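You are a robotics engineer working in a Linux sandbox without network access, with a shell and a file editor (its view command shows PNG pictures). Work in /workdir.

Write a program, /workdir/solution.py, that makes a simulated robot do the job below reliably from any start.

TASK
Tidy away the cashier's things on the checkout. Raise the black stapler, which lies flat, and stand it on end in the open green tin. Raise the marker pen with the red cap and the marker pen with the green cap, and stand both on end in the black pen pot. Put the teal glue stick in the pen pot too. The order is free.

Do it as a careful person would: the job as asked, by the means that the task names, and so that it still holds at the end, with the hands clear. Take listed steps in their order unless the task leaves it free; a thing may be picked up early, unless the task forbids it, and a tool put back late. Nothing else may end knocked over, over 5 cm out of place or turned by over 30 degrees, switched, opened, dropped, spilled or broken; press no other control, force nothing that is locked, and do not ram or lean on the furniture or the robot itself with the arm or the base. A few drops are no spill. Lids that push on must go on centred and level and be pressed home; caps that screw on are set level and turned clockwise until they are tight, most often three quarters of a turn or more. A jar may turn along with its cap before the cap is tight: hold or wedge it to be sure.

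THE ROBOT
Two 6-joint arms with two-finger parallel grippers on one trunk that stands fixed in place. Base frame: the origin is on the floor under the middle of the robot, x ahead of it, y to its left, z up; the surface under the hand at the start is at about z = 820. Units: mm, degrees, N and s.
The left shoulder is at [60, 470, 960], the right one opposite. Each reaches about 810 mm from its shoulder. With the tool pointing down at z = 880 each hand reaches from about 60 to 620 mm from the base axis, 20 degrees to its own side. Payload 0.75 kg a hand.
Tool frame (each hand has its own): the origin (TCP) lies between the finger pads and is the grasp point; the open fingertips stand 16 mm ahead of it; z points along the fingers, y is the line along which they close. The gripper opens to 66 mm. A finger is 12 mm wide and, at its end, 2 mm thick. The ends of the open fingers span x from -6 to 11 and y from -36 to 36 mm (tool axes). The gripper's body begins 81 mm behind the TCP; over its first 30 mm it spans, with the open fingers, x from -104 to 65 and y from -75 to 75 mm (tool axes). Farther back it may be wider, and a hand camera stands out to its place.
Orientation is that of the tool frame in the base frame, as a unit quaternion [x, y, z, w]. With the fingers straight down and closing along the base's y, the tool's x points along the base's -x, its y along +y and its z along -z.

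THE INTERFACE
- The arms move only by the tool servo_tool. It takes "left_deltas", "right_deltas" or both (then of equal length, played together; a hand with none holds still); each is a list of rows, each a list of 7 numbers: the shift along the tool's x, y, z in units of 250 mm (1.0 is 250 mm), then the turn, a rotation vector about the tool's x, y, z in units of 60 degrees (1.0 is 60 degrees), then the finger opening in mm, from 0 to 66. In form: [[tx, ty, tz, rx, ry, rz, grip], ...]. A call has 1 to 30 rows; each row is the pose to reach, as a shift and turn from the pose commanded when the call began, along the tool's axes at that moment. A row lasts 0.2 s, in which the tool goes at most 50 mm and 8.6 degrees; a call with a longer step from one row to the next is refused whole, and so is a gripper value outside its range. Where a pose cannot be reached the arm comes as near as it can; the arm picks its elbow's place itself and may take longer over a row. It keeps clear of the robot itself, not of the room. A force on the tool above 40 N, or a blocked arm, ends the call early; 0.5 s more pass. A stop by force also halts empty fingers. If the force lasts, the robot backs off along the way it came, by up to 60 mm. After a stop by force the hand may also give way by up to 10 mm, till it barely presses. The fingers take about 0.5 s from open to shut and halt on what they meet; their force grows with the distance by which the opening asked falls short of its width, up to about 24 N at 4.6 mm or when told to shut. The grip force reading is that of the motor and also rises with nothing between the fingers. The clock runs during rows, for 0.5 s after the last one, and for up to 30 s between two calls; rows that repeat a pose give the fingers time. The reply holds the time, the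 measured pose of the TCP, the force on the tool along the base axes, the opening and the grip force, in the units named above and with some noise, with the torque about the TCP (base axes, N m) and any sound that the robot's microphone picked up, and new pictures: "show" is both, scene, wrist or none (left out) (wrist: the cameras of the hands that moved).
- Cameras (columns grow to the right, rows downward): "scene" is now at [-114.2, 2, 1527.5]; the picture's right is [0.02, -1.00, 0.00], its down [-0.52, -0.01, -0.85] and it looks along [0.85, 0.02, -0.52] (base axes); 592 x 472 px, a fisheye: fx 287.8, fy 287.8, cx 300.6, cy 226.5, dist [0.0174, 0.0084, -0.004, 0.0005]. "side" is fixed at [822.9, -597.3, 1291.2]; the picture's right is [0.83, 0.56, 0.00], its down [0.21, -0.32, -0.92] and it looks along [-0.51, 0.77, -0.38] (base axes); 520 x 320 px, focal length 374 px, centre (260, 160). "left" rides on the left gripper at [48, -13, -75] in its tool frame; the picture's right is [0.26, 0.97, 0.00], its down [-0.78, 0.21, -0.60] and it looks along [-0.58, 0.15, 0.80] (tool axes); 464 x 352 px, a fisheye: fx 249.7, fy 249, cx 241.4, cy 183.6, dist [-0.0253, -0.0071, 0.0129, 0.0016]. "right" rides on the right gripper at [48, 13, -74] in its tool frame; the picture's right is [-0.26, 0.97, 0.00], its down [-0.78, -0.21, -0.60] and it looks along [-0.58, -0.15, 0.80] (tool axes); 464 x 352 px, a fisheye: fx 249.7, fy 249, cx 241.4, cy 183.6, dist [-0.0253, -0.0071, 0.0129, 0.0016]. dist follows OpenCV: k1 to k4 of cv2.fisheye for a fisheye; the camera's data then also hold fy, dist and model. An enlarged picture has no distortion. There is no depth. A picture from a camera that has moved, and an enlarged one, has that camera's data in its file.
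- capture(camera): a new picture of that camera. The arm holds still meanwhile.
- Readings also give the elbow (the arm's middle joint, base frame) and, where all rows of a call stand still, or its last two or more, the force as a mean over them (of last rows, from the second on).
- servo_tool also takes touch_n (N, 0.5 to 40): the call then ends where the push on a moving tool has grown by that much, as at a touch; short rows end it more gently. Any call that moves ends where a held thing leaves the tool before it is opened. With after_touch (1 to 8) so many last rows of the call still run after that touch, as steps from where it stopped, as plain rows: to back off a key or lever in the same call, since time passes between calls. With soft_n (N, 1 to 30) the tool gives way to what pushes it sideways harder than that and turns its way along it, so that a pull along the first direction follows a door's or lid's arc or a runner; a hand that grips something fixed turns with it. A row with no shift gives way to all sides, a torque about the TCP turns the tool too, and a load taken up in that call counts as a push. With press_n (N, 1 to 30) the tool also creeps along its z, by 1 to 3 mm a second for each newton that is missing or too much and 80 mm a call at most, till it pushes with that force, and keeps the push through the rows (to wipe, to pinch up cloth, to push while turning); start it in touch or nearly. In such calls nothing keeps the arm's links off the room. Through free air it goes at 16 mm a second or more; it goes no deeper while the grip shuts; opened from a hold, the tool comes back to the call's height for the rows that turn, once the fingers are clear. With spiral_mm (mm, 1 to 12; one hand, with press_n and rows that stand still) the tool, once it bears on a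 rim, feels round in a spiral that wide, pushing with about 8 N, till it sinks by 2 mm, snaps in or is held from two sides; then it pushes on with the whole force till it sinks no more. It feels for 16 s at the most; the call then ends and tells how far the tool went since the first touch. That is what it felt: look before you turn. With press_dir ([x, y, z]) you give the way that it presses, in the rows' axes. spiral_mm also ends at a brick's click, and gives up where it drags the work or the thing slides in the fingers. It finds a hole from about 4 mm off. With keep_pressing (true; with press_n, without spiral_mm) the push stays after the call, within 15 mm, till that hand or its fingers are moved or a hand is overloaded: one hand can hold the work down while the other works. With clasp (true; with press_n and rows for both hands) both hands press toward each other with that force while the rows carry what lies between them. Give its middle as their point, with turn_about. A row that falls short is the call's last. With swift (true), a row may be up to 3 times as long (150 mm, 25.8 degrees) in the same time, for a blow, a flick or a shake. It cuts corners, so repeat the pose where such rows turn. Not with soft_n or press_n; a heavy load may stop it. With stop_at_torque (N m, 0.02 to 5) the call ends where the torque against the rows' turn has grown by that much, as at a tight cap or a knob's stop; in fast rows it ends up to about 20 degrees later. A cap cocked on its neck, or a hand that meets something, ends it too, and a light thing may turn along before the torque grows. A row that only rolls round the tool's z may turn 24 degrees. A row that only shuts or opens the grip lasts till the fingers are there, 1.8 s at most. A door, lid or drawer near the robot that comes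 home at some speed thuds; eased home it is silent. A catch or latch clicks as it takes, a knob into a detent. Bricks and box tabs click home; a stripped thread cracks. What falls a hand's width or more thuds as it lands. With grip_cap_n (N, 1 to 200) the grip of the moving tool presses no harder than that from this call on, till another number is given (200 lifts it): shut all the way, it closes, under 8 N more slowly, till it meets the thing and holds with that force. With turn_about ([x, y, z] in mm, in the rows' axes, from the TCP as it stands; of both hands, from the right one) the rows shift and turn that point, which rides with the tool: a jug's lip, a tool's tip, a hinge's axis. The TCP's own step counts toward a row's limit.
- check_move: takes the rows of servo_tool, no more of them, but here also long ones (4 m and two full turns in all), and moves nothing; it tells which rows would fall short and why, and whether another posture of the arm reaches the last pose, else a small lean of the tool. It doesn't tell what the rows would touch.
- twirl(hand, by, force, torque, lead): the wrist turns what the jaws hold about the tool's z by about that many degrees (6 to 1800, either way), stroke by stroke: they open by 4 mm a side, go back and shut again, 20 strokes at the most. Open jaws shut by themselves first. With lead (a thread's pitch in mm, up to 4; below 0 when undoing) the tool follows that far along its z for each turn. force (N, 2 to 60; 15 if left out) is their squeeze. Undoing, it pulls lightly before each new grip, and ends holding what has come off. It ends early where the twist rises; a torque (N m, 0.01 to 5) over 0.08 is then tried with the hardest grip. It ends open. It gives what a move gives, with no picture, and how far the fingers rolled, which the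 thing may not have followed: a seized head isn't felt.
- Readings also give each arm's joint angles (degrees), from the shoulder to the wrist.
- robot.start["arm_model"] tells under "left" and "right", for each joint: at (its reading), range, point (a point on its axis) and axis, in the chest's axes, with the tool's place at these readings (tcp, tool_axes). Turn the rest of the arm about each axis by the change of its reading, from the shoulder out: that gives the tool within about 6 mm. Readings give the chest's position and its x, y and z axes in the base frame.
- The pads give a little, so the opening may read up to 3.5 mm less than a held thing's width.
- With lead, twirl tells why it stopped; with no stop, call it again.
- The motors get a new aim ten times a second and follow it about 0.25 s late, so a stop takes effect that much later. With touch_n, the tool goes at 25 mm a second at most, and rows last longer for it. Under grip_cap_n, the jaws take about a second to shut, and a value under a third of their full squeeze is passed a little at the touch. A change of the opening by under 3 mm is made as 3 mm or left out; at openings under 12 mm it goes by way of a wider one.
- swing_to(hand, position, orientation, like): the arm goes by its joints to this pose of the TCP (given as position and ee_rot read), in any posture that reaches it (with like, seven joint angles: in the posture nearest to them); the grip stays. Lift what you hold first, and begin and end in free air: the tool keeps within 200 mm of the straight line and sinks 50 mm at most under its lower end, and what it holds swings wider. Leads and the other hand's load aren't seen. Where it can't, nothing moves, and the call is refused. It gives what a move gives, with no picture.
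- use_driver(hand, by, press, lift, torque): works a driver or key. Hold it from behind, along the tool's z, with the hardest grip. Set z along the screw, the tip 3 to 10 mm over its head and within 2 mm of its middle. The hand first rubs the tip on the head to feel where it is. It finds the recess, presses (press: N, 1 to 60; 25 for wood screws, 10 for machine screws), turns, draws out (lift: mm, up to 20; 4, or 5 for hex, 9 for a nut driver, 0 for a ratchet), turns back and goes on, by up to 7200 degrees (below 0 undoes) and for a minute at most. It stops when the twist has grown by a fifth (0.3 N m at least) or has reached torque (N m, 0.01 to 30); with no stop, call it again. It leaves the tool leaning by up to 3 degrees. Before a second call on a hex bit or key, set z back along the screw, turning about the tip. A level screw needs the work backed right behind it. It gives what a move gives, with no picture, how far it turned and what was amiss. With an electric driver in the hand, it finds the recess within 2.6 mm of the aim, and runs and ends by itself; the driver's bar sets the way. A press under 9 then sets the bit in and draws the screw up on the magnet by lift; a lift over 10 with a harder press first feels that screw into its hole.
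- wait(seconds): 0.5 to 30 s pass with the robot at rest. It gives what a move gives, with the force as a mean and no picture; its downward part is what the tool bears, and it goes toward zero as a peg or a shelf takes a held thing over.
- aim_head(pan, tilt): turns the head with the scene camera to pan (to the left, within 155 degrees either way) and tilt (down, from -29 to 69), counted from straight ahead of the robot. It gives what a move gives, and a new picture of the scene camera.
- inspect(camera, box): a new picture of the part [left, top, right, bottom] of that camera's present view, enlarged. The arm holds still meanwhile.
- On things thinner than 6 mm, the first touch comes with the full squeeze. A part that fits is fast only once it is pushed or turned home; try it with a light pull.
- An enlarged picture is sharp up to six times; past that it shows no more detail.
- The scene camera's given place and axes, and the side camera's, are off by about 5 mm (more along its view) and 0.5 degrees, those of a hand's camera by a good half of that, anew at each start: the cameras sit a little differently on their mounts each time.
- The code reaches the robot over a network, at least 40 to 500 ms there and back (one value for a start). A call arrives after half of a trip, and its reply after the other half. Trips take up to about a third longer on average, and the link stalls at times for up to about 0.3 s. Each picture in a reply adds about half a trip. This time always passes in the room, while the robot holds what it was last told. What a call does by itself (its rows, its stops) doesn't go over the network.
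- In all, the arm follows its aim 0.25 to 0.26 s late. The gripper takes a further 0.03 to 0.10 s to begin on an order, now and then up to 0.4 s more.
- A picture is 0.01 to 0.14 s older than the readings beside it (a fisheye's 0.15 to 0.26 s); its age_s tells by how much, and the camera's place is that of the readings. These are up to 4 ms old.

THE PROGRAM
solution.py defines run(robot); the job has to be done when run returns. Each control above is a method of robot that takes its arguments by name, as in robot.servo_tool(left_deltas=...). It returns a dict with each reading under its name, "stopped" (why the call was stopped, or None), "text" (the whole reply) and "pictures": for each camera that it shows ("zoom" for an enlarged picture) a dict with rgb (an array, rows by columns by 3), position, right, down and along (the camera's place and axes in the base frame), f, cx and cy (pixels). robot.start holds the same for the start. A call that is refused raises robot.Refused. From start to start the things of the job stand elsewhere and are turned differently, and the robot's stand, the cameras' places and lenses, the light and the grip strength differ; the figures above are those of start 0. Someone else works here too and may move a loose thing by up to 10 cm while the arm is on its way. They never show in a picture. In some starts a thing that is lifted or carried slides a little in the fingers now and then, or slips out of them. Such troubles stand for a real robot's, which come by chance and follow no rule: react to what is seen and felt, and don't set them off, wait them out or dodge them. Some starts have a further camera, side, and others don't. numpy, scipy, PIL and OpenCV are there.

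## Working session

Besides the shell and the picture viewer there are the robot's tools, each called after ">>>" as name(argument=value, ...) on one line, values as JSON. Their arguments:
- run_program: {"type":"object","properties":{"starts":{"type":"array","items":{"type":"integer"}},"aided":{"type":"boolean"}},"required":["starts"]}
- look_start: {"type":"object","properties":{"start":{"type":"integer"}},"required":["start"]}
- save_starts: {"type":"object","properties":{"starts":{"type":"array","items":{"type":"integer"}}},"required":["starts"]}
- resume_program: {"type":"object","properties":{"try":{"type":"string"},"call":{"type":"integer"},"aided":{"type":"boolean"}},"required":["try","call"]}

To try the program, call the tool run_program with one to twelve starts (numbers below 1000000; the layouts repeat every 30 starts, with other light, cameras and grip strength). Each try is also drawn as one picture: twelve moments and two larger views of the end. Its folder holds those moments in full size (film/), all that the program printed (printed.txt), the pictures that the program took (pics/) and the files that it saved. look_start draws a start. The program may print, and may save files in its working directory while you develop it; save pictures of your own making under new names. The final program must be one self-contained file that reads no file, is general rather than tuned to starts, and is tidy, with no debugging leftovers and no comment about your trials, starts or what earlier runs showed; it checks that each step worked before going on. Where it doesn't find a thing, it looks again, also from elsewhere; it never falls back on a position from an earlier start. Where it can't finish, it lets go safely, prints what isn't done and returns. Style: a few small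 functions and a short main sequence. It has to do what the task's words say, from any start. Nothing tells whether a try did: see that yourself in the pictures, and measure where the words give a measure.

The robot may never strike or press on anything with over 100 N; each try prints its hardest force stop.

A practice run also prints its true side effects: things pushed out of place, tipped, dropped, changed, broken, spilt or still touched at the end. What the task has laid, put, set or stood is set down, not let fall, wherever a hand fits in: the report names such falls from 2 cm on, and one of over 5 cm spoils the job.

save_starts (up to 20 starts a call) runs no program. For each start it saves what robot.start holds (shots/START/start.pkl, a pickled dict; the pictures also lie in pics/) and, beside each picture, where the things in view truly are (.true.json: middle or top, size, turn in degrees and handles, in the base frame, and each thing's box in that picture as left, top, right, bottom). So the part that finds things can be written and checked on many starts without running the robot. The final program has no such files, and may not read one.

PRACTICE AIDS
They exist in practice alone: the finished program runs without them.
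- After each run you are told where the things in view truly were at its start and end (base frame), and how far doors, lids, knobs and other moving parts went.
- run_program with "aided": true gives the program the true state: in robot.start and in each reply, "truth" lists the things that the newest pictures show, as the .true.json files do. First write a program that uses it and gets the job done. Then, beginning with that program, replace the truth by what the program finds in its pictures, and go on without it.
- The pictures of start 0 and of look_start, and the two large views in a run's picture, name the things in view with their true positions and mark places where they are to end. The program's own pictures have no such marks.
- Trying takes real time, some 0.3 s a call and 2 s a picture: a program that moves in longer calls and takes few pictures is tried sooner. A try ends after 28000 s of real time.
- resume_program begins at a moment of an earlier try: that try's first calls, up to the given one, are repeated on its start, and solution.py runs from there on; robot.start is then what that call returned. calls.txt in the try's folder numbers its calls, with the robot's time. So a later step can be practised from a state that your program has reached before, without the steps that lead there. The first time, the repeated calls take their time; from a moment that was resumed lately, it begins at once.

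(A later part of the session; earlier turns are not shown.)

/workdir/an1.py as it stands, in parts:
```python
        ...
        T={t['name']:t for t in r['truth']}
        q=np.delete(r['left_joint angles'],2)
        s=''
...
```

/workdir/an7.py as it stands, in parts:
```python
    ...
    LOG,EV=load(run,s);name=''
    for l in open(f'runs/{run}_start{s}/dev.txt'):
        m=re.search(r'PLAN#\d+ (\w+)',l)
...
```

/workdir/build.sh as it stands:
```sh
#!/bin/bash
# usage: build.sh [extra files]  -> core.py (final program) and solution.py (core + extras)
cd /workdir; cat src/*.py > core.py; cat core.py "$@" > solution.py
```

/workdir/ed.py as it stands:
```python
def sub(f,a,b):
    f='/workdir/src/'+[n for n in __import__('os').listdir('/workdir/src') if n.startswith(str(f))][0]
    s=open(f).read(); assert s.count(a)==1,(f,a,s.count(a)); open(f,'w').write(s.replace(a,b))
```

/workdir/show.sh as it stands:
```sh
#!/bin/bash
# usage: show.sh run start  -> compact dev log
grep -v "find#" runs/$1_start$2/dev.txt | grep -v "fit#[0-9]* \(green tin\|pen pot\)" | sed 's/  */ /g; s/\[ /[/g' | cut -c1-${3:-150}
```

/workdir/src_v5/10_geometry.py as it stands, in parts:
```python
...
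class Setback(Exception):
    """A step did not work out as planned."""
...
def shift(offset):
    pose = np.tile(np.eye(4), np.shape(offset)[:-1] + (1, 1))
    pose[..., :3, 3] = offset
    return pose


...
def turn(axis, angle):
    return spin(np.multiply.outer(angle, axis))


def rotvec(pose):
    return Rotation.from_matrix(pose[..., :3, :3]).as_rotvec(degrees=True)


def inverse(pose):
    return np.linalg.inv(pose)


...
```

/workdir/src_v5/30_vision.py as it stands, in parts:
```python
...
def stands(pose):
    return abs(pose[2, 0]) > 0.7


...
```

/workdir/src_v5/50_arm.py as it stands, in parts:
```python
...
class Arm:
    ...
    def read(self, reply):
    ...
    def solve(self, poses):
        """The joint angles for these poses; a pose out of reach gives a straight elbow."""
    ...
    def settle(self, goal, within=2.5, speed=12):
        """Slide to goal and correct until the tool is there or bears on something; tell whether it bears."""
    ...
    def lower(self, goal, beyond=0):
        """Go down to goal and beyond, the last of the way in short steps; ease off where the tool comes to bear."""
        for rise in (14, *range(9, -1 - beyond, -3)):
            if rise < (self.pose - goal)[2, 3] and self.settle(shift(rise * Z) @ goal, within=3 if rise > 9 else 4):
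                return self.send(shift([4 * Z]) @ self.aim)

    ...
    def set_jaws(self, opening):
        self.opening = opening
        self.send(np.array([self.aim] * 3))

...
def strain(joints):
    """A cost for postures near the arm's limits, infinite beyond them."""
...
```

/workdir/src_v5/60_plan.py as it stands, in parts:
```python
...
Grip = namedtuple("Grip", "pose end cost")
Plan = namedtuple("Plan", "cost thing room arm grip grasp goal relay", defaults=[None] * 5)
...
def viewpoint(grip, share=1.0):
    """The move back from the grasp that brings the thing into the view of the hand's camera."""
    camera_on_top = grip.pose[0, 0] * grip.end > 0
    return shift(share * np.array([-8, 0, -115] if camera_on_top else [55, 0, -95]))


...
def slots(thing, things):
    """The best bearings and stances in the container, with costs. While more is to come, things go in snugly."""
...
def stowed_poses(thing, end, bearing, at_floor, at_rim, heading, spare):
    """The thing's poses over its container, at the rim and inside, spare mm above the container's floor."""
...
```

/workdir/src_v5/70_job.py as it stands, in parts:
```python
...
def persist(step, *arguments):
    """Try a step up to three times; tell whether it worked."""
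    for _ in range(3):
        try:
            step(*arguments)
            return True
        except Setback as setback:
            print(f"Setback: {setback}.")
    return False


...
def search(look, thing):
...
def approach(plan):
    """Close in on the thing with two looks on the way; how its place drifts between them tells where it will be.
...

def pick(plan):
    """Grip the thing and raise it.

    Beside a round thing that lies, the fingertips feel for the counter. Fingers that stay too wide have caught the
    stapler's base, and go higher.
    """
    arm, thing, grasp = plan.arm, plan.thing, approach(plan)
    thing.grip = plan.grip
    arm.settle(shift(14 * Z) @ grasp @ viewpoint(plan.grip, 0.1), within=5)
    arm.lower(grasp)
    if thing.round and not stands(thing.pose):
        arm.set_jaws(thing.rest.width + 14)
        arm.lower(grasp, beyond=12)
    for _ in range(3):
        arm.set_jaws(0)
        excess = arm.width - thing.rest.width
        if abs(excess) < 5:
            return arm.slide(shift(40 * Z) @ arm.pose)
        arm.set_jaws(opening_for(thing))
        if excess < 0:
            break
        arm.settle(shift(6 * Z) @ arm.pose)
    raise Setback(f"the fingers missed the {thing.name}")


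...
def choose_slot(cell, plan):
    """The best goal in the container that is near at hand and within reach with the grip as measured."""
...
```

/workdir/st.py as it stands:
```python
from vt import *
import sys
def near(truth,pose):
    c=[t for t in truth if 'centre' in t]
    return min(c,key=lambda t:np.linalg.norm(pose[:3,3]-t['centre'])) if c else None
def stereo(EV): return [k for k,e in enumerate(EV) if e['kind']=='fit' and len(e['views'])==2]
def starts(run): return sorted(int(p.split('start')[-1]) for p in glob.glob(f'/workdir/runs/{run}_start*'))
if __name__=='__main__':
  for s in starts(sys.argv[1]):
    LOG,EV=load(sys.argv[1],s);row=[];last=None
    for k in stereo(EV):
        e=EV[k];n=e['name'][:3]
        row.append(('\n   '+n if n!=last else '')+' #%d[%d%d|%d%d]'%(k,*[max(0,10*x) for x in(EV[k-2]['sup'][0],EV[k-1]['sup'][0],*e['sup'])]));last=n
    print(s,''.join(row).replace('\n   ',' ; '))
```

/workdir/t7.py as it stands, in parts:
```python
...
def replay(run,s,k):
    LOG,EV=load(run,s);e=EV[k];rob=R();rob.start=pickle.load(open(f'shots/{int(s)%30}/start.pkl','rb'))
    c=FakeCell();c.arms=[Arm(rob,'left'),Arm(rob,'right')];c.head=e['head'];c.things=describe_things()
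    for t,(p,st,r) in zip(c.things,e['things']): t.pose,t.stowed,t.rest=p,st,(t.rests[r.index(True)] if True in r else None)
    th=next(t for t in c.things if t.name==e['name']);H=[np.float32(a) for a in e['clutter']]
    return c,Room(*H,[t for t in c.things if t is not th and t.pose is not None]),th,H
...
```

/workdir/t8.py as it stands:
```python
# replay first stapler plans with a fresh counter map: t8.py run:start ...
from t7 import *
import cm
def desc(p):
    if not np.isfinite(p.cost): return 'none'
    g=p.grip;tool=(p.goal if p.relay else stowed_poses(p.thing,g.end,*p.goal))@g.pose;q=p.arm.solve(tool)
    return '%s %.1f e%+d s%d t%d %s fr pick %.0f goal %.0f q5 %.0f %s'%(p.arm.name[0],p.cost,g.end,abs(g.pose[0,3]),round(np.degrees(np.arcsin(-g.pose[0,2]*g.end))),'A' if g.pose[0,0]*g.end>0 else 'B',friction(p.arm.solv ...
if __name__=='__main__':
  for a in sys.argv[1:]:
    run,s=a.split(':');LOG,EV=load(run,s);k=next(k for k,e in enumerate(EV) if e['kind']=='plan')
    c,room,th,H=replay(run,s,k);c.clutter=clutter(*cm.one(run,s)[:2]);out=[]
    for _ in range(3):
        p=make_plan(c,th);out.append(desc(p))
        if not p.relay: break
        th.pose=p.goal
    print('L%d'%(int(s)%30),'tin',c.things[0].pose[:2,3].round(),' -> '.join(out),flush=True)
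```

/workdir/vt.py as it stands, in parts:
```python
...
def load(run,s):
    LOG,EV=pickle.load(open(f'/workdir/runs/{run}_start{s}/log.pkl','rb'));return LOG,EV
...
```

```bash
cd /workdir && python3 - <<'E'
from t8 import *
LOG,EV=load('021',98);k=66
c,room,th,H=replay('021',98,k);c.clutter=H
r=next(x['r'] for x in LOG[190::-1] if 'left_joint angles' in x['r']);arm=c.arms[0];arm.read(r);print(arm.joints,[(x['name'],list(x['kw'])[:1]) for x in LOG[184:192]])
e=EV[71];tool=e['arms'][0][0];print(tool[:3,3],arm.pose[:3,3],th.home.pose[:3,3],EV[69]['pose'][:3,3]);th.home.pose=EV[69]['pose'];room=c.room(without=th)
g0=Grip(inverse(e['guess'])@tool,np.sign(e['guess'][2,0]),0)
tw=rotvec(inverse(e['pose'])@e['guess'])[0];th.grip=Grip(inverse(e['pose']@turn(X,tw))@tool,g0.end,0)
goal=choose_slot(c,Plan(0,th,room,arm,g0));P=stowed_poses(th,g0.end,*goal)@th.grip.pose;print(goal,arm.solve(P),strain(arm.solve(P)))
print(slots(th,c.things))
E
```

```text
[ -55.2   34.2   61.9  -69.3   41.5 -101.8] [('servo_tool', ['left_deltas']), ('servo_tool', ['left_deltas']), ('servo_tool', ['left_deltas']), ('servo_tool', ['left_deltas']), ('swing_to', ['hand']), ('inspect', ['camera']), ('inspect', ['camera']), ('inspect', ['camera'])]
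[ 334.8 -142.5 1080.7] [ 334.9 -142.5 1080.2] [ 333.4 -128.5  868.9] [ 333.1 -128.7  869. ]
[255.  19.  23. 324.  -1.] [[-77.3  33.2  62.3  72.9  42.3 101.3]
 [-77.3  34.5  67.3  79.9  40.8  91.9]
 [-77.3  42.2  74.9  97.8  40.5  68.4]] [1.2 0.4 0. ]
(array([[270.,  16.,  23.],
       [270.,  19.,  23.],
       [285.,  19.,  23.],
       [285.,  16.,  23.],
       [300.,  19.,  23.],
       [255.,  19.,  23.],
       [300.,  16.,  23.],
       [255.,  16.,  23.]]), array([0. , 0.6, 0.7, 0.9, 1.3, 2. , 2.9, 3.2]))
```

```bash
cd /workdir && python3 - <<'E'
from ed import sub
sub(70,"        if aside > 35:\n","        if aside > 35 or abs(arm.solve(hover) - arm.joints).max() > 60:\n")
E
./build.sh devwrap.py; cat > chk.py <<'E'
# end state + setbacks per run, from the logs
from vt import *
from st import starts
import sys,re
for run in sys.argv[1:]:
  for s in starts(run):
    L=open(f'runs/{run}_start{s}/dev.txt').read()
    plans=re.findall(r'PLAN#\d+ (\w{3})\w*(?: \w+)? (l|r)\w+ cost (\S+)(.*)',L)
    sb=[re.sub(r'the |stopped in row \d+ ','',x)[:38] for x in re.findall(r'SETBACK (.*)',L)]
    last={}
    for m in re.finditer(r'inside#\d+ (\w{3}).* sup (\S+) .*?tilt (\S+)',L): last[m.group(1)]='%s/%s'%m.group(2,3)
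    print(s,' '.join('%s%s%.0f%s'%(n,h.upper(),float(c),'>' if 'RELAY' in r else '') for n,h,c,r in plans),'|',' '.join(last.values()),'|',sb or '')
E
python3 chk.py 021
```

```text
70 staR11 gluR4 redR1 greL1 | 0.92/89 0.64/0 0.76/90 0.82/90 | 
72 staL26> staR37> staR28 gluR3 redR2 greL2 | 0.62/87 0.68/0 0.38/98 0.60/90 | ['stapler is not where it was']
79 staL12> staR3 gluR4 redR6 greL13> greR1 | 0.91/93 0.73/0 0.69/90 0.39/90 | 
80 staL14> staR10 gluR4 redR3 greR3 greR2 | 0.71/94 0.73/0 0.70/90 0.36/90 | ['green marker is not where it was']
82 staL20> staR11 gluR3 redR8 greL16 | 0.55/86 0.59/0 0.76/90 0.71/84 | 
84 staL8 gluR2 redR14 greL13 greL12 | 0.65/85 0.75/0 0.34/90 0.72/90 | ['green marker is not where it was']
85 staL16> staR7 gluR4 redR2 greL8 | 0.57/92 0.69/0 0.44/90 0.78/90 | 
87 staL13 gluR4 redR5 greL5 | 0.79/88 0.74/0 0.72/90 0.34/90 | 
91 staR18 gluR2 redR2 redR10 greL4 | 0.90/91 0.74/0 0.55/90 0.59/90 | ['red marker is not where it was']
97 staL12 gluR6 redR9 greL2 | 0.74/84 0.62/0 0.41/90 0.81/90 | 
98 staL3 gluR3 redR37 greL7 greL8 | 0.55/83 0.78/0 0.61/90 0.62/90 | ['left hand cannot reach', 'left hand cannot reach', 'left hand cannot reach']
118 staR2 gluR2 redR4 redR9 greR4 | 0.67/90 0.82/86 0.59/0 0.68/90 | ['(right hand): held thing left tool', 'red marker has slipped out', 'red marker has slipped out']
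```

>>> run_program(starts=[90,92,93,95,96,99,101,104,105,106,108,113], aided=true)

```text
start 90: the program ran to its end; ended at 332 s after 226 calls; force stops 0; side effects: none; picture: runs/022_start90/film.png
truly, at the start (base frame, mm): stapler middle [484.0, 264.0, 836.0], turned 57.0 degrees; grounds tin top [590.0, 9.0, 824.0], turned -69.0 degrees; marker pen middle [370.0, 255.0, 829.0], turned -82.0 degrees; pot of pens top [436.0, -7.0, 824.0], turned 14.0 degrees; marker pen middle [591.0, -138.0, 829.0], turned -95.0 degrees; glue stick middle [432.0, -165.0, 868.0], turned -113.0 degrees; pen pot middle [436.0, -7.0, 869.0], turned 14.0 degrees; stapler arm middle [485.0, 265.0, 861.0], turned to -0.0 degrees (shut 0.0, open 9.0); coffee tin middle [590.0, 9.0, 875.0], turned -69.0 degrees
truly, at the end (base frame, mm): stapler middle [589.0, -10.0, 926.0], turned 136.0 degrees; grounds tin top [589.0, 7.0, 824.0], turned -68.0 degrees; marker pen middle [420.0, -13.0, 892.0], turned 2.0 degrees; pot of pens top [434.0, -7.0, 824.0], turned 14.0 degrees; marker pen middle [449.0, -25.0, 892.0], turned -62.0 degrees; glue stick middle [437.0, 16.0, 872.0], turned -118.0 degrees; snowman figure middle [628.0, 585.0, 987.0], turned 1.0 degrees; food tin middle [592.0, -549.0, 875.0], turned -69.0 degrees; shoe polish jar middle [593.0, 467.0, 857.0], turned 1.0 degrees; tea box middle [609.0, -418.0, 860.0], turned -77.0 degrees
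truly, parts that move: stapler arm turns from 0 (shut) to 9 (open) degrees: -0 at the start, -0 to -0 on the way, -0 at the end; checkout second drawer slides from 0 (shut) to 640 (open) mm: 0 at the start, 0 to 0 on the way, 0 at the end; checkout first door turns from 0 (shut) to 100 (open) degrees: 0 at the start, 0 to 0 on the way, 0 at the end

start 92: the program ran to its end; ended at 326 s after 215 calls; force stops 0; side effects: none; picture: runs/022_start92/film.png
truly, at the start (base frame, mm): stapler middle [396.0, 14.0, 836.0], turned 166.0 degrees; grounds tin top [703.0, -170.0, 824.0], turned -148.0 degrees; marker pen middle [312.0, 169.0, 829.0], turned 124.0 degrees; pot of pens top [435.0, -174.0, 824.0], turned -55.0 degrees; marker pen middle [562.0, -170.0, 829.0], turned -70.0 degrees; glue stick middle [591.0, -434.0, 868.0], turned 28.0 degrees; snowman figure middle [601.0, 446.0, 987.0], turned 6.0 degrees; pen pot middle [435.0, -174.0, 869.0], turned -55.0 degrees; shoe polish jar middle [576.0, 325.0, 857.0], turned 6.0 degrees; stapler arm middle [394.0, 14.0, 861.0], turned to -0.0 degrees (shut 0.0, open 9.0); coffee tin middle [703.0, -170.0, 875.0], turned -148.0 degrees
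truly, at the end (base frame, mm): stapler middle [709.0, -153.0, 925.0], turned 84.0 degrees; grounds tin top [703.0, -170.0, 824.0], turned -148.0 degrees; marker pen middle [451.0, -171.0, 891.0], turned 59.0 degrees; pot of pens top [436.0, -173.0, 824.0], turned -54.0 degrees; marker pen middle [430.0, -187.0, 891.0], turned 36.0 degrees; glue stick middle [430.0, -150.0, 872.0], turned 154.0 degrees; snowman figure middle [601.0, 446.0, 987.0], turned 6.0 degrees; pen pot middle [436.0, -173.0, 869.0], turned -54.0 degrees; shoe polish jar middle [576.0, 325.0, 857.0], turned 6.0 degrees
truly, parts that move: stapler arm turns from 0 (shut) to 9 (open) degrees: -0 at the start, -0 to -0 on the way, -0 at the end; checkout first door turns from 0 (shut) to 100 (open) degrees: 0 at the start, 0 to 0 on the way, 0 at the end; checkout second drawer slides from 0 (shut) to 640 (open) mm: 0 at the start, 0 to 0 on the way, 0 at the end

start 93: the program ran to its end; ended at 370 s after 227 calls; force stops 0; side effects: none; picture: runs/022_start93/film.png
truly, at the start (base frame, mm): stapler middle [465.0, 331.0, 836.0], turned 85.0 degrees; grounds tin top [567.0, 71.0, 824.0], turned 77.0 degrees; marker pen middle [315.0, 381.0, 829.0], turned -47.0 degrees; pot of pens top [381.0, -36.0, 824.0], turned 96.0 degrees; marker pen middle [525.0, -56.0, 829.0], turned -139.0 degrees; glue stick middle [580.0, -187.0, 868.0], turned -107.0 degrees; pen pot middle [381.0, -36.0, 869.0], turned 96.0 degrees; stapler arm middle [465.0, 333.0, 861.0], turned to -0.0 degrees (shut 0.0, open 9.0); coffee tin middle [567.0, 71.0, 875.0], turned 77.0 degrees
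truly, at the end (base frame, mm): stapler middle [561.0, 55.0, 927.0], turned 28.0 degrees; grounds tin top [568.0, 70.0, 824.0], turned 77.0 degrees; marker pen middle [389.0, -52.0, 891.0], turned -94.0 degrees; pot of pens top [379.0, -37.0, 824.0], turned 94.0 degrees; marker pen middle [363.0, -42.0, 891.0], turned 134.0 degrees; glue stick middle [377.0, -13.0, 872.0], turned 5.0 degrees; snowman figure middle [603.0, 636.0, 987.0], turned 3.0 degrees; shoe polish jar middle [572.0, 516.0, 857.0], turned 3.0 degrees; food tin middle [609.0, -498.0, 875.0], turned -67.0 degrees
truly, parts that move: stapler arm turns from 0 (shut) to 9 (open) degrees: -0 at the start, -0 to 8 on the way, -0 at the end; checkout second drawer slides from 0 (shut) to 640 (open) mm: 0 at the start, 0 to 0 on the way, 0 at the end; checkout first door turns from 0 (shut) to 100 (open) degrees: 0 at the start, 0 to 0 on the way, 0 at the end
Setback: the fingers missed the stapler.

start 95: the program ran to its end; ended at 384 s after 236 calls; force stops 0; side effects: none; picture: runs/022_start95/film.png
truly, at the start (base frame, mm): stapler middle [346.0, 103.0, 836.0], turned -144.0 degrees; marker pen middle [293.0, 330.0, 829.0], turned 81.0 degrees; pot of pens top [270.0, -156.0, 824.0], turned -177.0 degrees; marker pen middle [558.0, -154.0, 829.0], turned 110.0 degrees; glue stick middle [438.0, -230.0, 868.0], turned -75.0 degrees; stapler arm middle [345.0, 102.0, 861.0], turned to -0.0 degrees (shut 0.0, open 9.0); pen pot middle [270.0, -156.0, 869.0], turned -177.0 degrees; pepper sauce bottle middle [581.0, -309.0, 902.0], turned -91.0 degrees; coffee tin middle [617.0, -4.0, 875.0], turned -157.0 degrees
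truly, at the end (base frame, mm): stapler middle [633.0, -2.0, 925.0], turned -40.0 degrees; marker pen middle [243.0, -162.0, 891.0], turned -47.0 degrees; pot of pens top [268.0, -160.0, 824.0], turned -178.0 degrees; marker pen middle [260.0, -176.0, 891.0], turned 157.0 degrees; glue stick middle [259.0, -141.0, 872.0], turned 10.0 degrees; food tin middle [529.0, -558.0, 875.0], turned -71.0 degrees; snowman figure middle [602.0, 574.0, 987.0], turned -1.0 degrees; tea box middle [550.0, -428.0, 860.0], turned -79.0 degrees; shoe polish jar middle [563.0, 457.0, 857.0], turned -1.0 degrees; pen pot middle [268.0, -160.0, 869.0], turned -178.0 degrees; food tin middle [548.0, -658.0, 875.0], turned -91.0 degrees; pepper sauce bottle middle [581.0, -309.0, 902.0], turned -91.0 degrees
truly, parts that move: stapler arm turns from 0 (shut) to 9 (open) degrees: -0 at the start, -0 to -0 on the way, -0 at the end; checkout second drawer slides from 0 (shut) to 640 (open) mm: 0 at the start, 0 to 0 on the way, 0 at the end; checkout first door turns from 0 (shut) to 100 (open) degrees: 0 at the start, 0 to 0 on the way, 0 at the end
Setback: the stapler is not where it was.

start 96: the program ran to its end; ended at 390 s after 224 calls; force stops 0; side effects: none; picture: runs/022_start96/film.png
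truly, at the start (base frame, mm): stapler middle [363.0, 78.0, 836.0], turned -119.0 degrees; marker pen middle [381.0, 209.0, 829.0], turned -156.0 degrees; pot of pens top [336.0, -70.0, 824.0], turned -176.0 degrees; marker pen middle [454.0, -219.0, 829.0], turned 72.0 degrees; glue stick middle [387.0, -334.0, 868.0], turned -175.0 degrees; stapler arm middle [363.0, 76.0, 861.0], turned to -0.0 degrees (shut 0.0, open 9.0); pen pot middle [336.0, -70.0, 869.0], turned -176.0 degrees; pepper sauce bottle middle [582.0, -324.0, 902.0], turned -88.0 degrees; coffee tin middle [621.0, 18.0, 875.0], turned -144.0 degrees; tea box middle [556.0, -445.0, 860.0], turned -76.0 degrees
truly, at the end (base frame, mm): stapler middle [640.0, 12.0, 926.0], turned 155.0 degrees; marker pen middle [347.0, -66.0, 891.0], turned -102.0 degrees; pot of pens top [335.0, -71.0, 824.0], turned -176.0 degrees; marker pen middle [328.0, -88.0, 891.0], turned 69.0 degrees; glue stick middle [322.0, -51.0, 872.0], turned -147.0 degrees; snowman figure middle [568.0, 559.0, 987.0], turned 2.0 degrees; shoe polish jar middle [534.0, 440.0, 857.0], turned 2.0 degrees; food tin middle [540.0, -575.0, 875.0], turned -68.0 degrees; tea box middle [556.0, -445.0, 860.0], turned -76.0 degrees; pepper sauce bottle middle [582.0, -324.0, 902.0], turned -88.0 degrees; food tin middle [563.0, -675.0, 875.0], turned -88.0 degrees
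truly, parts that move: stapler arm turns from 0 (shut) to 9 (open) degrees: -0 at the start, -0 to -0 on the way, -0 at the end; checkout first door turns from 0 (shut) to 100 (open) degrees: 0 at the start, 0 to 0 on the way, 0 at the end; checkout second drawer slides from 0 (shut) to 640 (open) mm: 0 at the start, 0 to 0 on the way, 0 at the end

start 99: the program ran to its end; ended at 335 s after 224 calls; force stops 0; side effects: none; picture: runs/022_start99/film.png
truly, at the start (base frame, mm): stapler middle [443.0, 61.0, 836.0], turned -155.0 degrees; marker pen middle [427.0, 334.0, 829.0], turned 132.0 degrees; pot of pens top [297.0, -75.0, 824.0], turned -52.0 degrees; marker pen middle [464.0, -140.0, 829.0], turned 149.0 degrees; glue stick middle [517.0, -250.0, 868.0], turned 161.0 degrees; pen pot middle [297.0, -75.0, 869.0], turned -52.0 degrees; stapler arm middle [442.0, 61.0, 861.0], turned to -0.0 degrees (shut 0.0, open 9.0); coffee tin middle [595.0, 31.0, 875.0], turned 4.0 degrees
truly, at the end (base frame, mm): stapler middle [612.0, 22.0, 925.0], turned 0.0 degrees; grounds tin top [597.0, 31.0, 824.0], turned 4.0 degrees; marker pen middle [288.0, -78.0, 892.0], turned -148.0 degrees; pot of pens top [301.0, -77.0, 824.0], turned -51.0 degrees; marker pen middle [308.0, -93.0, 891.0], turned 118.0 degrees; glue stick middle [300.0, -58.0, 872.0], turned -47.0 degrees; food tin middle [521.0, -569.0, 875.0], turned -73.0 degrees; tea box middle [547.0, -441.0, 860.0], turned -81.0 degrees; snowman figure middle [633.0, 560.0, 987.0], turned -3.0 degrees; shoe polish jar middle [590.0, 444.0, 857.0], turned -3.0 degrees; pepper sauce bottle middle [582.0, -322.0, 902.0], turned -93.0 degrees; food tin middle [537.0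, -670.0, 875.0], turned -93.0 degrees
truly, parts that move: stapler arm turns from 0 (shut) to 9 (open) degrees: -0 at the start, -0 to -0 on the way, -0 at the end; checkout second drawer slides from 0 (shut) to 640 (open) mm: 0 at the start, 0 to 0 on the way, 0 at the end

start 101: the program ran to its end; ended at 322 s after 224 calls; force stops 0; side effects: none; picture: runs/022_start101/film.png
truly, at the start (base frame, mm): stapler middle [433.0, 173.0, 836.0], turned 153.0 degrees; marker pen middle [502.0, 319.0, 829.0], turned -81.0 degrees; pot of pens top [284.0, -114.0, 824.0], turned 102.0 degrees; marker pen middle [505.0, -170.0, 829.0], turned 22.0 degrees; glue stick middle [511.0, -247.0, 868.0], turned 0.0 degrees; pen pot middle [284.0, -114.0, 869.0], turned 102.0 degrees; stapler arm middle [432.0, 173.0, 861.0], turned to -0.0 degrees (shut 0.0, open 9.0); coffee tin middle [480.0, 8.0, 875.0], turned 120.0 degrees; pepper sauce bottle middle [590.0, -334.0, 902.0], turned -93.0 degrees
truly, at the end (base frame, mm): stapler middle [469.0, -5.0, 924.0], turned -179.0 degrees; grounds tin top [480.0, 8.0, 824.0], turned 120.0 degrees; marker pen middle [297.0, -103.0, 892.0], turned -70.0 degrees; pot of pens top [282.0, -110.0, 824.0], turned 101.0 degrees; marker pen middle [284.0, -135.0, 892.0], turned 96.0 degrees; glue stick middle [267.0, -93.0, 872.0], turned -170.0 degrees; food tin middle [526.0, -580.0, 875.0], turned -73.0 degrees; tea box middle [553.0, -452.0, 860.0], turned -81.0 degrees; snowman figure middle [651.0, 547.0, 987.0], turned -3.0 degrees; pepper sauce bottle middle [590.0, -334.0, 902.0], turned -93.0 degrees; food tin middle [541.0, -682.0, 875.0], turned -93.0 degrees; shoe polish jar middle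 [607.0, 432.0, 857.0], turned -3.0 degrees
truly, parts that move: stapler arm turns from 0 (shut) to 9 (open) degrees: -0 at the start, -0 to -0 on the way, -0 at the end; checkout first door turns from 0 (shut) to 100 (open) degrees: 0 at the start, 0 to 0 on the way, 0 at the end; checkout second drawer slides from 0 (shut) to 640 (open) mm: 0 at the start, 0 to 0 on the way, 0 at the end

start 104: the program ran to its end; ended at 414 s after 222 calls; force stops 0; side effects: none; picture: runs/022_start104/film.png
truly, at the start (base frame, mm): stapler middle [415.0, -125.0, 836.0], turned 46.0 degrees; grounds tin top [708.0, -276.0, 824.0], turned -62.0 degrees; marker pen middle [419.0, 96.0, 829.0], turned 16.0 degrees; pot of pens top [367.0, -326.0, 824.0], turned 9.0 degrees; marker pen middle [612.0, -414.0, 829.0], turned 151.0 degrees; glue stick middle [546.0, -587.0, 868.0], turned 113.0 degrees; pen pot middle [367.0, -326.0, 869.0], turned 9.0 degrees; snowman figure middle [594.0, 310.0, 987.0], turned 7.0 degrees; stapler arm middle [416.0, -124.0, 861.0], turned to -0.0 degrees (shut 0.0, open 9.0)
truly, at the end (base frame, mm): stapler middle [718.0, -260.0, 926.0], turned -96.0 degrees; grounds tin top [710.0, -276.0, 824.0], turned -62.0 degrees; marker pen middle [383.0, -322.0, 892.0], turned 97.0 degrees; pot of pens top [367.0, -325.0, 824.0], turned 9.0 degrees; marker pen middle [356.0, -313.0, 891.0], turned 125.0 degrees; glue stick middle [361.0, -346.0, 872.0], turned 47.0 degrees; pen pot middle [367.0, -325.0, 869.0], turned 9.0 degrees; snowman figure middle [594.0, 310.0, 987.0], turned 7.0 degrees
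truly, parts that move: stapler arm turns from 0 (shut) to 9 (open) degrees: -0 at the start, -0 to -0 on the way, -0 at the end; checkout first door turns from 0 (shut) to 100 (open) degrees: 0 at the start, 0 to 0 on the way, 0 at the end; checkout second drawer slides from 0 (shut) to 640 (open) mm: 0 at the start, 0 to 0 on the way, 0 at the end

start 105: the program ran to its end; ended at 336 s after 227 calls; force stops 0; side effects: none; picture: runs/022_start105/film.png
truly, at the start (base frame, mm): stapler middle [306.0, 205.0, 836.0], turned 108.0 degrees; grounds tin top [534.0, 41.0, 824.0], turned 121.0 degrees; marker pen middle [395.0, 404.0, 829.0], turned 124.0 degrees; pot of pens top [327.0, -26.0, 824.0], turned -41.0 degrees; marker pen middle [601.0, -76.0, 829.0], turned -176.0 degrees; glue stick middle [507.0, -226.0, 868.0], turned -85.0 degrees; pen pot middle [327.0, -26.0, 869.0], turned -41.0 degrees; stapler arm middle [306.0, 206.0, 861.0], turned to -0.0 degrees (shut 0.0, open 9.0); coffee tin middle [534.0, 41.0, 875.0], turned 121.0 degrees
truly, at the end (base frame, mm): stapler middle [529.0, 25.0, 925.0], turned -158.0 degrees; grounds tin top [534.0, 41.0, 824.0], turned 121.0 degrees; marker pen middle [339.0, -31.0, 892.0], turned -169.0 degrees; pot of pens top [320.0, -26.0, 824.0], turned -41.0 degrees; marker pen middle [316.0, -41.0, 891.0], turned 149.0 degrees; glue stick middle [311.0, -8.0, 872.0], turned 7.0 degrees; snowman figure middle [603.0, 626.0, 987.0], turned 3.0 degrees; shoe polish jar middle [571.0, 506.0, 857.0], turned 3.0 degrees; food tin middle [605.0, -509.0, 875.0], turned -67.0 degrees
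truly, parts that move: stapler arm turns from 0 (shut) to 9 (open) degrees: -0 at the start, -0 to -0 on the way, -0 at the end; checkout first door turns from 0 (shut) to 100 (open) degrees: 0 at the start, 0 to 0 on the way, 0 at the end; checkout second drawer slides from 0 (shut) to 640 (open) mm: 0 at the start, 0 to 0 on the way, 0 at the end
Setback: the green marker is not where it was.

start 106: the program ran to its end; ended at 446 s after 275 calls; force stops 0; side effects: none; picture: runs/022_start106/film.png
truly, at the start (base frame, mm): stapler middle [308.0, 205.0, 836.0], turned 16.0 degrees; marker pen middle [373.0, 407.0, 829.0], turned -162.0 degrees; pot of pens top [440.0, 125.0, 824.0], turned -1.0 degrees; marker pen middle [448.0, -143.0, 829.0], turned -62.0 degrees; glue stick middle [496.0, -292.0, 868.0], turned 159.0 degrees; stapler arm middle [309.0, 206.0, 861.0], turned to -0.0 degrees (shut 0.0, open 9.0); pen pot middle [440.0, 125.0, 869.0], turned -1.0 degrees; coffee tin middle [554.0, 91.0, 875.0], turned 102.0 degrees; shoe polish jar middle [562.0, 507.0, 857.0], turned 6.0 degrees; produce bag roll middle [696.0, 305.0, 856.0], turned 44.0 degrees; snowman figure middle [588.0, 628.0, 987.0], turned 6.0 degrees
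truly, at the end (base frame, mm): stapler middle [568.0, 83.0, 925.0], turned 29.0 degrees; marker pen middle [453.0, 146.0, 892.0], turned -138.0 degrees; pot of pens top [442.0, 127.0, 824.0], turned 0.0 degrees; marker pen middle [428.0, 131.0, 891.0], turned 79.0 degrees; glue stick middle [444.0, 108.0, 872.0], turned -30.0 degrees; snowman figure middle [588.0, 628.0, 987.0], turned 6.0 degrees; shoe polish jar middle [562.0, 507.0, 857.0], turned 6.0 degrees
truly, parts that move: stapler arm turns from 0 (shut) to 9 (open) degrees: -0 at the start, -0 to -0 on the way, -0 at the end; checkout first door turns from 0 (shut) to 100 (open) degrees: 0 at the start, 0 to 0 on the way, 0 at the end; checkout second drawer slides from 0 (shut) to 640 (open) mm: 0 at the start, 0 to 0 on the way, 0 at the end
Setback: the stapler is not where it was.

start 108: the program ran to its end; ended at 396 s after 259 calls; force stops 2, the hardest at 45 N; side effects: none; picture: runs/022_start108/film.png
truly, at the start (base frame, mm): stapler middle [332.0, 85.0, 836.0], turned -139.0 degrees; grounds tin top [458.0, -59.0, 824.0], turned 88.0 degrees; marker pen middle [376.0, 322.0, 829.0], turned 23.0 degrees; pot of pens top [349.0, -139.0, 824.0], turned 0.0 degrees; marker pen middle [632.0, -180.0, 829.0], turned 13.0 degrees; glue stick middle [515.0, -192.0, 868.0], turned -170.0 degrees; stapler arm middle [330.0, 84.0, 861.0], turned to -0.0 degrees (shut 0.0, open 9.0); pen pot middle [349.0, -139.0, 869.0], turned 0.0 degrees; coffee tin middle [458.0, -59.0, 875.0], turned 88.0 degrees; pepper sauce bottle middle [606.0, -330.0, 902.0], turned -92.0 degrees; tea box middle [572.0, -449.0, 860.0], turned -80.0 degrees
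truly, at the end (base frame, mm): stapler middle [460.0, -39.0, 924.0], turned 75.0 degrees; grounds tin top [458.0, -59.0, 824.0], turned 88.0 degrees; marker pen middle [324.0, -142.0, 892.0], turned -93.0 degrees; pot of pens top [344.0, -136.0, 824.0], turned 0.0 degrees; marker pen middle [352.0, -159.0, 892.0], turned 115.0 degrees; glue stick middle [338.0, -114.0, 872.0], turned -91.0 degrees; food tin middle [547.0, -578.0, 875.0], turned -72.0 degrees; tea box middle [572.0, -449.0, 860.0], turned -80.0 degrees; snowman figure middle [653.0, 552.0, 987.0], turned -2.0 degrees; pen pot middle [344.0, -136.0, 869.0], turned 0.0 degrees; pepper sauce bottle middle [606.0, -330.0, 902.0], turned -92.0 degrees; food tin middle [563.0, -679.0, 875.0], turned -92.0 degrees; shoe polish jar middle [610.0, 436.0, 857.0], turned -2.0 degrees
truly, parts that move: stapler arm turns from 0 (shut) to 9 (open) degrees: -0 at the start, -0 to -0 on the way, -0 at the end; checkout second drawer slides from 0 (shut) to 640 (open) mm: 0 at the start, 0 to 0 on the way, 0 at the end; checkout first door turns from 0 (shut) to 100 (open) degrees: 0 at the start, 0 to 0 on the way, 0 at the end
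Setback: stopped in row 2 (left hand): the force on the tool passed its limit at 45 N (the readings are from after the stop).
Setback: stopped in row 1 (left hand): the force on the tool passed its limit at 42 N (the readings are from after the stop).

start 113: the program ran to its end; ended at 312 s after 209 calls; force stops 0; side effects: none; picture: runs/022_start113/film.png
truly, at the start (base frame, mm): stapler middle [323.0, 408.0, 836.0], turned 65.0 degrees; grounds tin top [625.0, 313.0, 824.0], turned -49.0 degrees; marker pen middle [365.0, 627.0, 829.0], turned 85.0 degrees; pot of pens top [358.0, 199.0, 824.0], turned 109.0 degrees; marker pen middle [593.0, 198.0, 829.0], turned -170.0 degrees; glue stick middle [459.0, -58.0, 868.0], turned 62.0 degrees; stapler arm middle [324.0, 409.0, 861.0], turned to -0.0 degrees (shut 0.0, open 9.0); pen pot middle [358.0, 199.0, 869.0], turned 109.0 degrees; coffee tin middle [625.0, 313.0, 875.0], turned -49.0 degrees; shoe polish jar middle [547.0, 738.0, 857.0], turned 7.0 degrees
truly, at the end (base frame, mm): stapler middle [634.0, 296.0, 926.0], turned 121.0 degrees; grounds tin top [628.0, 312.0, 824.0], turned -50.0 degrees; marker pen middle [371.0, 216.0, 892.0], turned -119.0 degrees; pot of pens top [360.0, 199.0, 824.0], turned 111.0 degrees; marker pen middle [346.0, 203.0, 891.0], turned -130.0 degrees; glue stick middle [364.0, 176.0, 872.0], turned 40.0 degrees; pen pot middle [360.0, 199.0, 869.0], turned 111.0 degrees; stapler arm middle [615.0, 313.0, 927.0], turned to -0.0 degrees (shut 0.0, open 9.0)
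truly, parts that move: stapler arm turns from 0 (shut) to 9 (open) degrees: -0 at the start, -0 to -0 on the way, -0 at the end; checkout first door turns from 0 (shut) to 100 (open) degrees: 0 at the start, 0 to 0 on the way, 0 at the end; checkout second drawer slides from 0 (shut) to 640 (open) mm: 0 at the start, 0 to 0 on the way, 0 at the end
```

```bash
cd /workdir; python3 chk.py 022 | cut -c1-150; ./show.sh 022 108 150 | grep -B8 -A4 "STOP" | grep -v SETBACK | head -34; echo; ./show.sh 022 93 150 | sed -n '1,/missed/p'
```

```text
90 staL4 gluR4 redR16 greL2 | 0.76/86 0.64/0 0.53/94 0.74/90 | 
92 staR10 gluR6 redR5 greR10 | 0.80/88 0.72/0 0.78/90 0.54/90 | 
93 staL2 staL2 gluR11 redR7 greL4 | 0.58/89 0.72/0 0.71/90 0.45/90 | ['fingers missed stapler']
95 staR8 staR7 gluR2 redR7 greL10 | 0.85/92 0.64/0 0.45/90 0.78/90 | ['stapler is not where it was']
96 staL8 gluR2 redR3 greL1 | 0.91/84 0.74/0 0.65/90 0.58/90 | 
99 staL6 gluR5 redR8 greL2 | 0.91/88 0.72/0 0.45/90 0.70/90 | 
101 staL1 gluR4 redR2 greL1 | 0.60/90 0.73/0 0.66/97 0.58/90 | 
104 staR5 gluR2 redR0 greR5 | 0.87/87 0.71/0 0.77/90 0.47/91 | 
105 staL2 gluR4 redR4 greL12 greL6 | 0.77/89 0.66/0 0.72/90 0.54/91 | ['green marker is not where it was']
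106 staL1 staL1 gluR13> gluL4 redR4 greL1 | 0.78/91 0.67/0 0.77/90 0.46/89 | ['stapler is not where it was']
108 staR0 gluR3 redR3 greL4 greL5 greL5 | 0.83/86 0.65/0 0.34/98 0.71/91 | ['(left hand): force on tool passed its ', '(left hand): force on tool pass
113 staL2 gluL8 redL1 greL1 | 0.71/86 0.69/0 0.70/90 0.32/89 | 
 254.5 c161 fit#65 green marker d [-1.7 0.6 -1.8] rot [0. -0. -0.8] sup [0.78] err [8.3 -10.8 -1.2] tilt 0 yaw 23.0
 256.1 c162 settle l n 1 goal [334.1 298.7 865.1] err [-0. -0.2 -1.2] rot 0.5 e2 -0.28 F [1.8, -2.9, 7.5] w 51.9
 256.9 c163 settle l n 1 goal [337.4 299.6 854. ] err [-0. 0.4 -0.9] rot 0.4 e2 -0.27 F [2.4, -3.7, 7.3] w 51.9
 257.7 c164 settle l n 1 goal [337.4 299.6 849. ] err [-0. 0.6 -1.2] rot 0.6 e2 -0.26 F [2.2, -4.0, 7.2] w 51.9
 258.6 c165 settle l n 1 goal [337.4 299.6 846. ] err [0.1 0.3 -1.9] rot 0.2 e2 -0.47 F [2.2, -3.8, 7.6] w 51.9
 259.4 c166 settle l n 1 goal [337.4 299.6 843. ] err [1.2 -0.3 0.7] rot 0.7 e2 -0.44 F [2.3, -3.9, 5.1] w 51.9
 260.2 c167 settle l n 1 goal [337.4 299.6 840. ] err [0.6 0.1 0.2] rot 0.2 e2 -0.07 F [2.3, -3.1, 11.2] w 52.1
 261.6 c168 grip l 32 w 35.0 f 8.4
 262.9 c169 STOP stopped in row 2 (left hand): the force on the tool passed its limit at 45 N (the readings are from after the stop); the commanded po
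 271.2 c176 inside#68 stapler x [0.3 0.5 10. ] sup 0.74 err [-11.5 -9.8 1.9] tilt 86 yaw 75.0
 271.2 c177 inside#69 glue stick x [0. 0. 10.] sup 0.69 err [-4.9 2.2 0.4] tilt 0 yaw -91.0
 271.2 c178 inside#70 red marker x [0.9 -1.3 9.9] sup 0.45 err [-2.7 2.7 -0.4] tilt 98 yaw 117.0
--
 292.1 c185 fit#74 green marker d [-0.9 3.1 -2.2] rot [-0.1 -0.1 -0.5] sup [0.82] err [8.8 -15.3 -0. ] tilt 0 yaw 23.0
 293.7 c186 settle l n 1 goal [332.5 295.3 864.8] err [-0.6 -0.9 -1.1] rot 0.2 e2 -0.31 F [1.6, -4.9, 7.1] w 51.7
 294.7 c187 settle l n 1 goal [338.3 296.8 854.9] err [-0.2 -0.1 -1.2] rot 0.2 e2 -0.24 F [0.3, -4.1, 6.2] w 51.7
 295.5 c188 settle l n 1 goal [338.3 296.8 849.9] err [0.8 -0.3 -0.8] rot 0.0 e2 -0.31 F [1.6, -4.3, 6.3] w 51.7
 296.3 c189 settle l n 1 goal [338.3 296.8 846.9] err [0.2 1.2 -1.7] rot 0.2 e2 -0.24 F [0.8, -4.5, 6.6] w 51.7
 297.1 c190 settle l n 1 goal [338.3 296.8 843.9] err [-0.4 1.6 -1.6] rot 0.4 e2 -0.26 F [2.2, -3.5, 5.5] w 51.7
 297.9 c191 settle l n 1 goal [338.3 296.8 840.9] err [-0.1 1.4 -0.1] rot 0.3 e2 0.02 F [-2.7, -4.2, 12.2] w 52.1
 299.4 c192 grip l 32 w 34.8 f 8.2
 300.5 c193 STOP stopped in row 1 (left hand): the force on the tool passed its limit at 42 N (the readings are from after the stop); the commanded po
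 309.1 c200 inside#77 stapler x [-0.2 0.2 10. ] sup 0.76 err [-8.6 -7.6 2. ] tilt 86 yaw 75.0
 309.1 c201 inside#78 glue stick x [0. 0. 10.] sup 0.68 err [-4.8 2.3 0.4] tilt 0 yaw -91.0
 309.1 c202 inside#79 red marker x [-0.9 1.2 -9.9] sup 0.67 err [-4.5 3.5 -0.4] tilt 98 yaw 117.0

 5.3 c16 PLAN#6 stapler left cost 1.7 e-1 s20 t28 A r0 y0 [0. 0. 0. 288. -1.] 1.9s
 30.9 c19 fit#7 stapler d [-1. -2.4 4.4] rot [0.4 0.8 1.4] sup [0.84] err [1.8 1.1 18.4] tilt 0 yaw 85.0
 33.3 c20 settle l n 1 goal [463.4 291.4 907.3] err [1.3 -1.2 1.2] rot 0.6 e2 0.20 F [3.1, -3.4, 6.4] w 66.0
 33.3 c21 fit#8 stapler d [8.6 -5. -1.9] rot [-0.9 -0.6 -3.1] sup [0.81] err [-36.6 22.2 16.5] tilt 0 yaw 65.0
 35.1 c22 settle l n 1 goal [477.9 299.3 881. ] err [0.8 -6.7 13.7] rot 1.6 e2 1.41 BEAR F [0.6, -6.7, 19.3] w 65.3
 36.4 c23 settle l n 1 goal [478.6 303.9 870.5] err [-0.2 -11.9 16.5] rot 2.4 e2 3.27 BEAR F [-10.2, -10.0, 33.8] w 64.2
 39.0 c25 grip l 0 w 0.0 f 23.9
 40.7 c26 grip l 64 w 63.8 f 0.1
 40.7 c26 SETBACK the fingers missed the stapler
```

```bash
cd /workdir && cat tr.py | head -20; python3 tr.py 022 108 165 171; ./show.sh 022 108 150 | sed -n '/PLAN#8[0-9]/,/grip l 0/p' | tail -14
```

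```text
# truth trace: tr.py run start from to name...
from vt import *
import sys
LOG,EV=load(sys.argv[1],sys.argv[2])
for i in range(int(sys.argv[3]),int(sys.argv[4])+1):
    e=LOG[i-1]
    if e['name']=='inspect': continue
    h=e['kw'].get('hand') or ('left' if 'left_deltas' in e['kw'] else 'right');r=e['r']
    print(i,r['clock'],h[0],len(e['kw'].get(h+'_deltas',[])),np.round(r[h+'_position']).astype(int),'w',r[h+'_gripper_width'],'F',np.round(r[h+'_wrist_force']).astype(int),[l for l in r['text'].split('\n') if 'sound' in l])
165 258.6 l 1 [338 300 844] w 51.9 F [ 2 -4  8] []
166 259.4 l 1 [339 299 844] w 51.9 F [ 2 -4  5] []
167 260.2 l 1 [338 300 840] w 52.1 F [ 2 -3 11] []
168 261.6 l 3 [336 307 840] w 35.0 F [-6  6 23] []
169 262.9 l 2 [336 304 840] w 36.5 F [-1  1 -3] []
170 265.1 l 6 [328 300 892] w 31.7 F [  0   2 -10] []
171 269.5 l 18 [ 255  471 1138] w 65.6 F [ -8  -1 -12] []
 309.1 c204 PLAN#81 green marker left cost 5.2 e-1 s47 t35 A r0 y0 [195. 22. 23. 276. -1.] 5.1s
 327.0 c207 fit#82 green marker d [14.3 -22.8 2.4] rot [0.8 -2.8 -6.5] sup [0.83] err [9.1 -19.4 2.4] tilt 0 yaw 23.0
 329.2 c208 settle l n 1 goal [314. 282.8 887.2] err [-0.6 -0.2 -1.2] rot 0.7 e2 -0.17 F [-1.1, -2.2, 6.1] w 51.7
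 329.2 c209 fit#83 green marker d [-0.7 4.2 -2.3] rot [-0.2 0.3 -0.5] sup [0.83] err [8.4 -15.1 0. ] tilt 0 yaw 23.0
 330.8 c210 settle l n 1 goal [332.3 296.1 864.9] err [-0.6 -0.2 -1.8] rot 0.5 e2 -0.30 F [0.1, -3.5, 6.8] w 51.7
 331.6 c211 settle l n 1 goal [338. 297.6 855. ] err [-0.8 0.7 -2. ] rot 0.6 e2 -0.24 F [-0.4, -2.5, 5.4] w 51.7
 332.4 c212 settle l n 1 goal [338. 297.6 850. ] err [1.2 0.4 -0.4] rot 0.3 e2 -0.20 F [1.2, -2.4, 6.9] w 51.7
 333.2 c213 settle l n 1 goal [338. 297.6 847. ] err [0.5 0.6 -0.9] rot 0.3 e2 -0.23 F [2.5, -2.0, 6.5] w 51.7
 334.2 c214 settle l n 1 goal [338. 297.6 844. ] err [-1.8 0.2 -1.9] rot 0.4 e2 -0.25 F [-0.4, -1.3, 5.3] w 51.7
 335.1 c215 settle l n 1 goal [338. 297.6 841. ] err [-1.3 -0.7 -0. ] rot 0.4 e2 0.13 BEAR F [-11.1, -0.3, 17.3] w 52.4
 337.3 c217 grip l 32 w 31.5 f 0.1
 338.1 c218 settle l n 1 goal [338. 297.6 838. ] err [0.1 -0.9 2.5] rot 0.6 e2 0.42 BEAR F [-8.6, -0.2, 18.9] w 32.8
 340.4 c220 grip l 0 w 15.6 f 30.5
```

```bash
cd /workdir && python3 - <<'E'
from ed import sub
s=open('src/70_job.py').read()
a=s.index("def pick(plan):");b=s.index("    for _ in range(3):\n        arm.set_jaws(0)")
s=s[:a]+'''def straddle(plan, grasp):
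    """Bring the fingers down on both sides of the thing. Beside a round thing that lies, they feel for the counter."""
    arm, thing = plan.arm, plan.thing
    rolls = thing.round and not stands(thing.pose)
    if not arm.settle(shift(14 * Z) @ grasp @ viewpoint(plan.grip, 0.1), within=5):
        if rolls:
            arm.lower(shift(4 * Z) @ grasp)
            arm.set_jaws(thing.rest.width + 14)
        arm.lower(grasp, beyond=12 if rolls else 0)
    if (arm.pose - grasp)[2, 3] > 12:
        raise Setback(f"the fingers do not get down beside the {thing.name}")


def pick(plan):
    """Grip the thing and raise it. Fingers that stay too wide have caught the stapler's base, and go higher."""
    arm, thing = plan.arm, plan.thing
    thing.grip = plan.grip
    straddle(plan, approach(plan))
'''+s[b:]
open('src/70_job.py','w').write(s)
E
./build.sh devwrap.py; awk 'length>120{print FILENAME": "FNR": "length}' src/*.py; python3 -c "import solution"; python3 - <<'E'
import glob,re,numpy as np
# height above the grasp goal at closing, in earlier runs
out=[]
for f in sorted(glob.glob('/workdir/runs/02*_start*/dev.txt')):
    S=[]
    for l in open(f):
        if 'PLAN' in l: S=[];name=l.split()[3]
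        m=re.search(r'settle . .*goal \[(.*?)\] err \[(.*?)\]',l)
        if m: S.append((float(m.group(1).split()[2]),float(m.group(2).split()[2])))
        m=re.search(r'grip . 0 w (\S+)',l)
        if m and len(S)>2: out.append((round(sum(S[-1])-(S[2][0]-14),1),name[:3],m.group(1),f.split('/')[3][9:]));S=[]
print(sorted(out)[-14:],len(out))
E
```

```text
[(2.0, 'red', '15.4', '97'), (2.0, 'sta', '32.2', '80'), (2.1, 'red', '16.5', '98'), (2.2, 'red', '15.6', '43'), (2.2, 'red', '19.1', '93'), (2.4, 'gre', '19.1', '95'), (2.5, 'gre', '15.8', '92'), (3.1, 'glu', '23.6', '106'), (3.6, 'gre', '18.9', '85'), (3.6, 'red', '15.6', '84'), (3.7, 'sta', '49.8', '52'), (4.7, 'red', '16.5', '90'), (13.7, 'sta', '31.9', '52'), (30.5, 'sta', '0.0', '93')] 164
```

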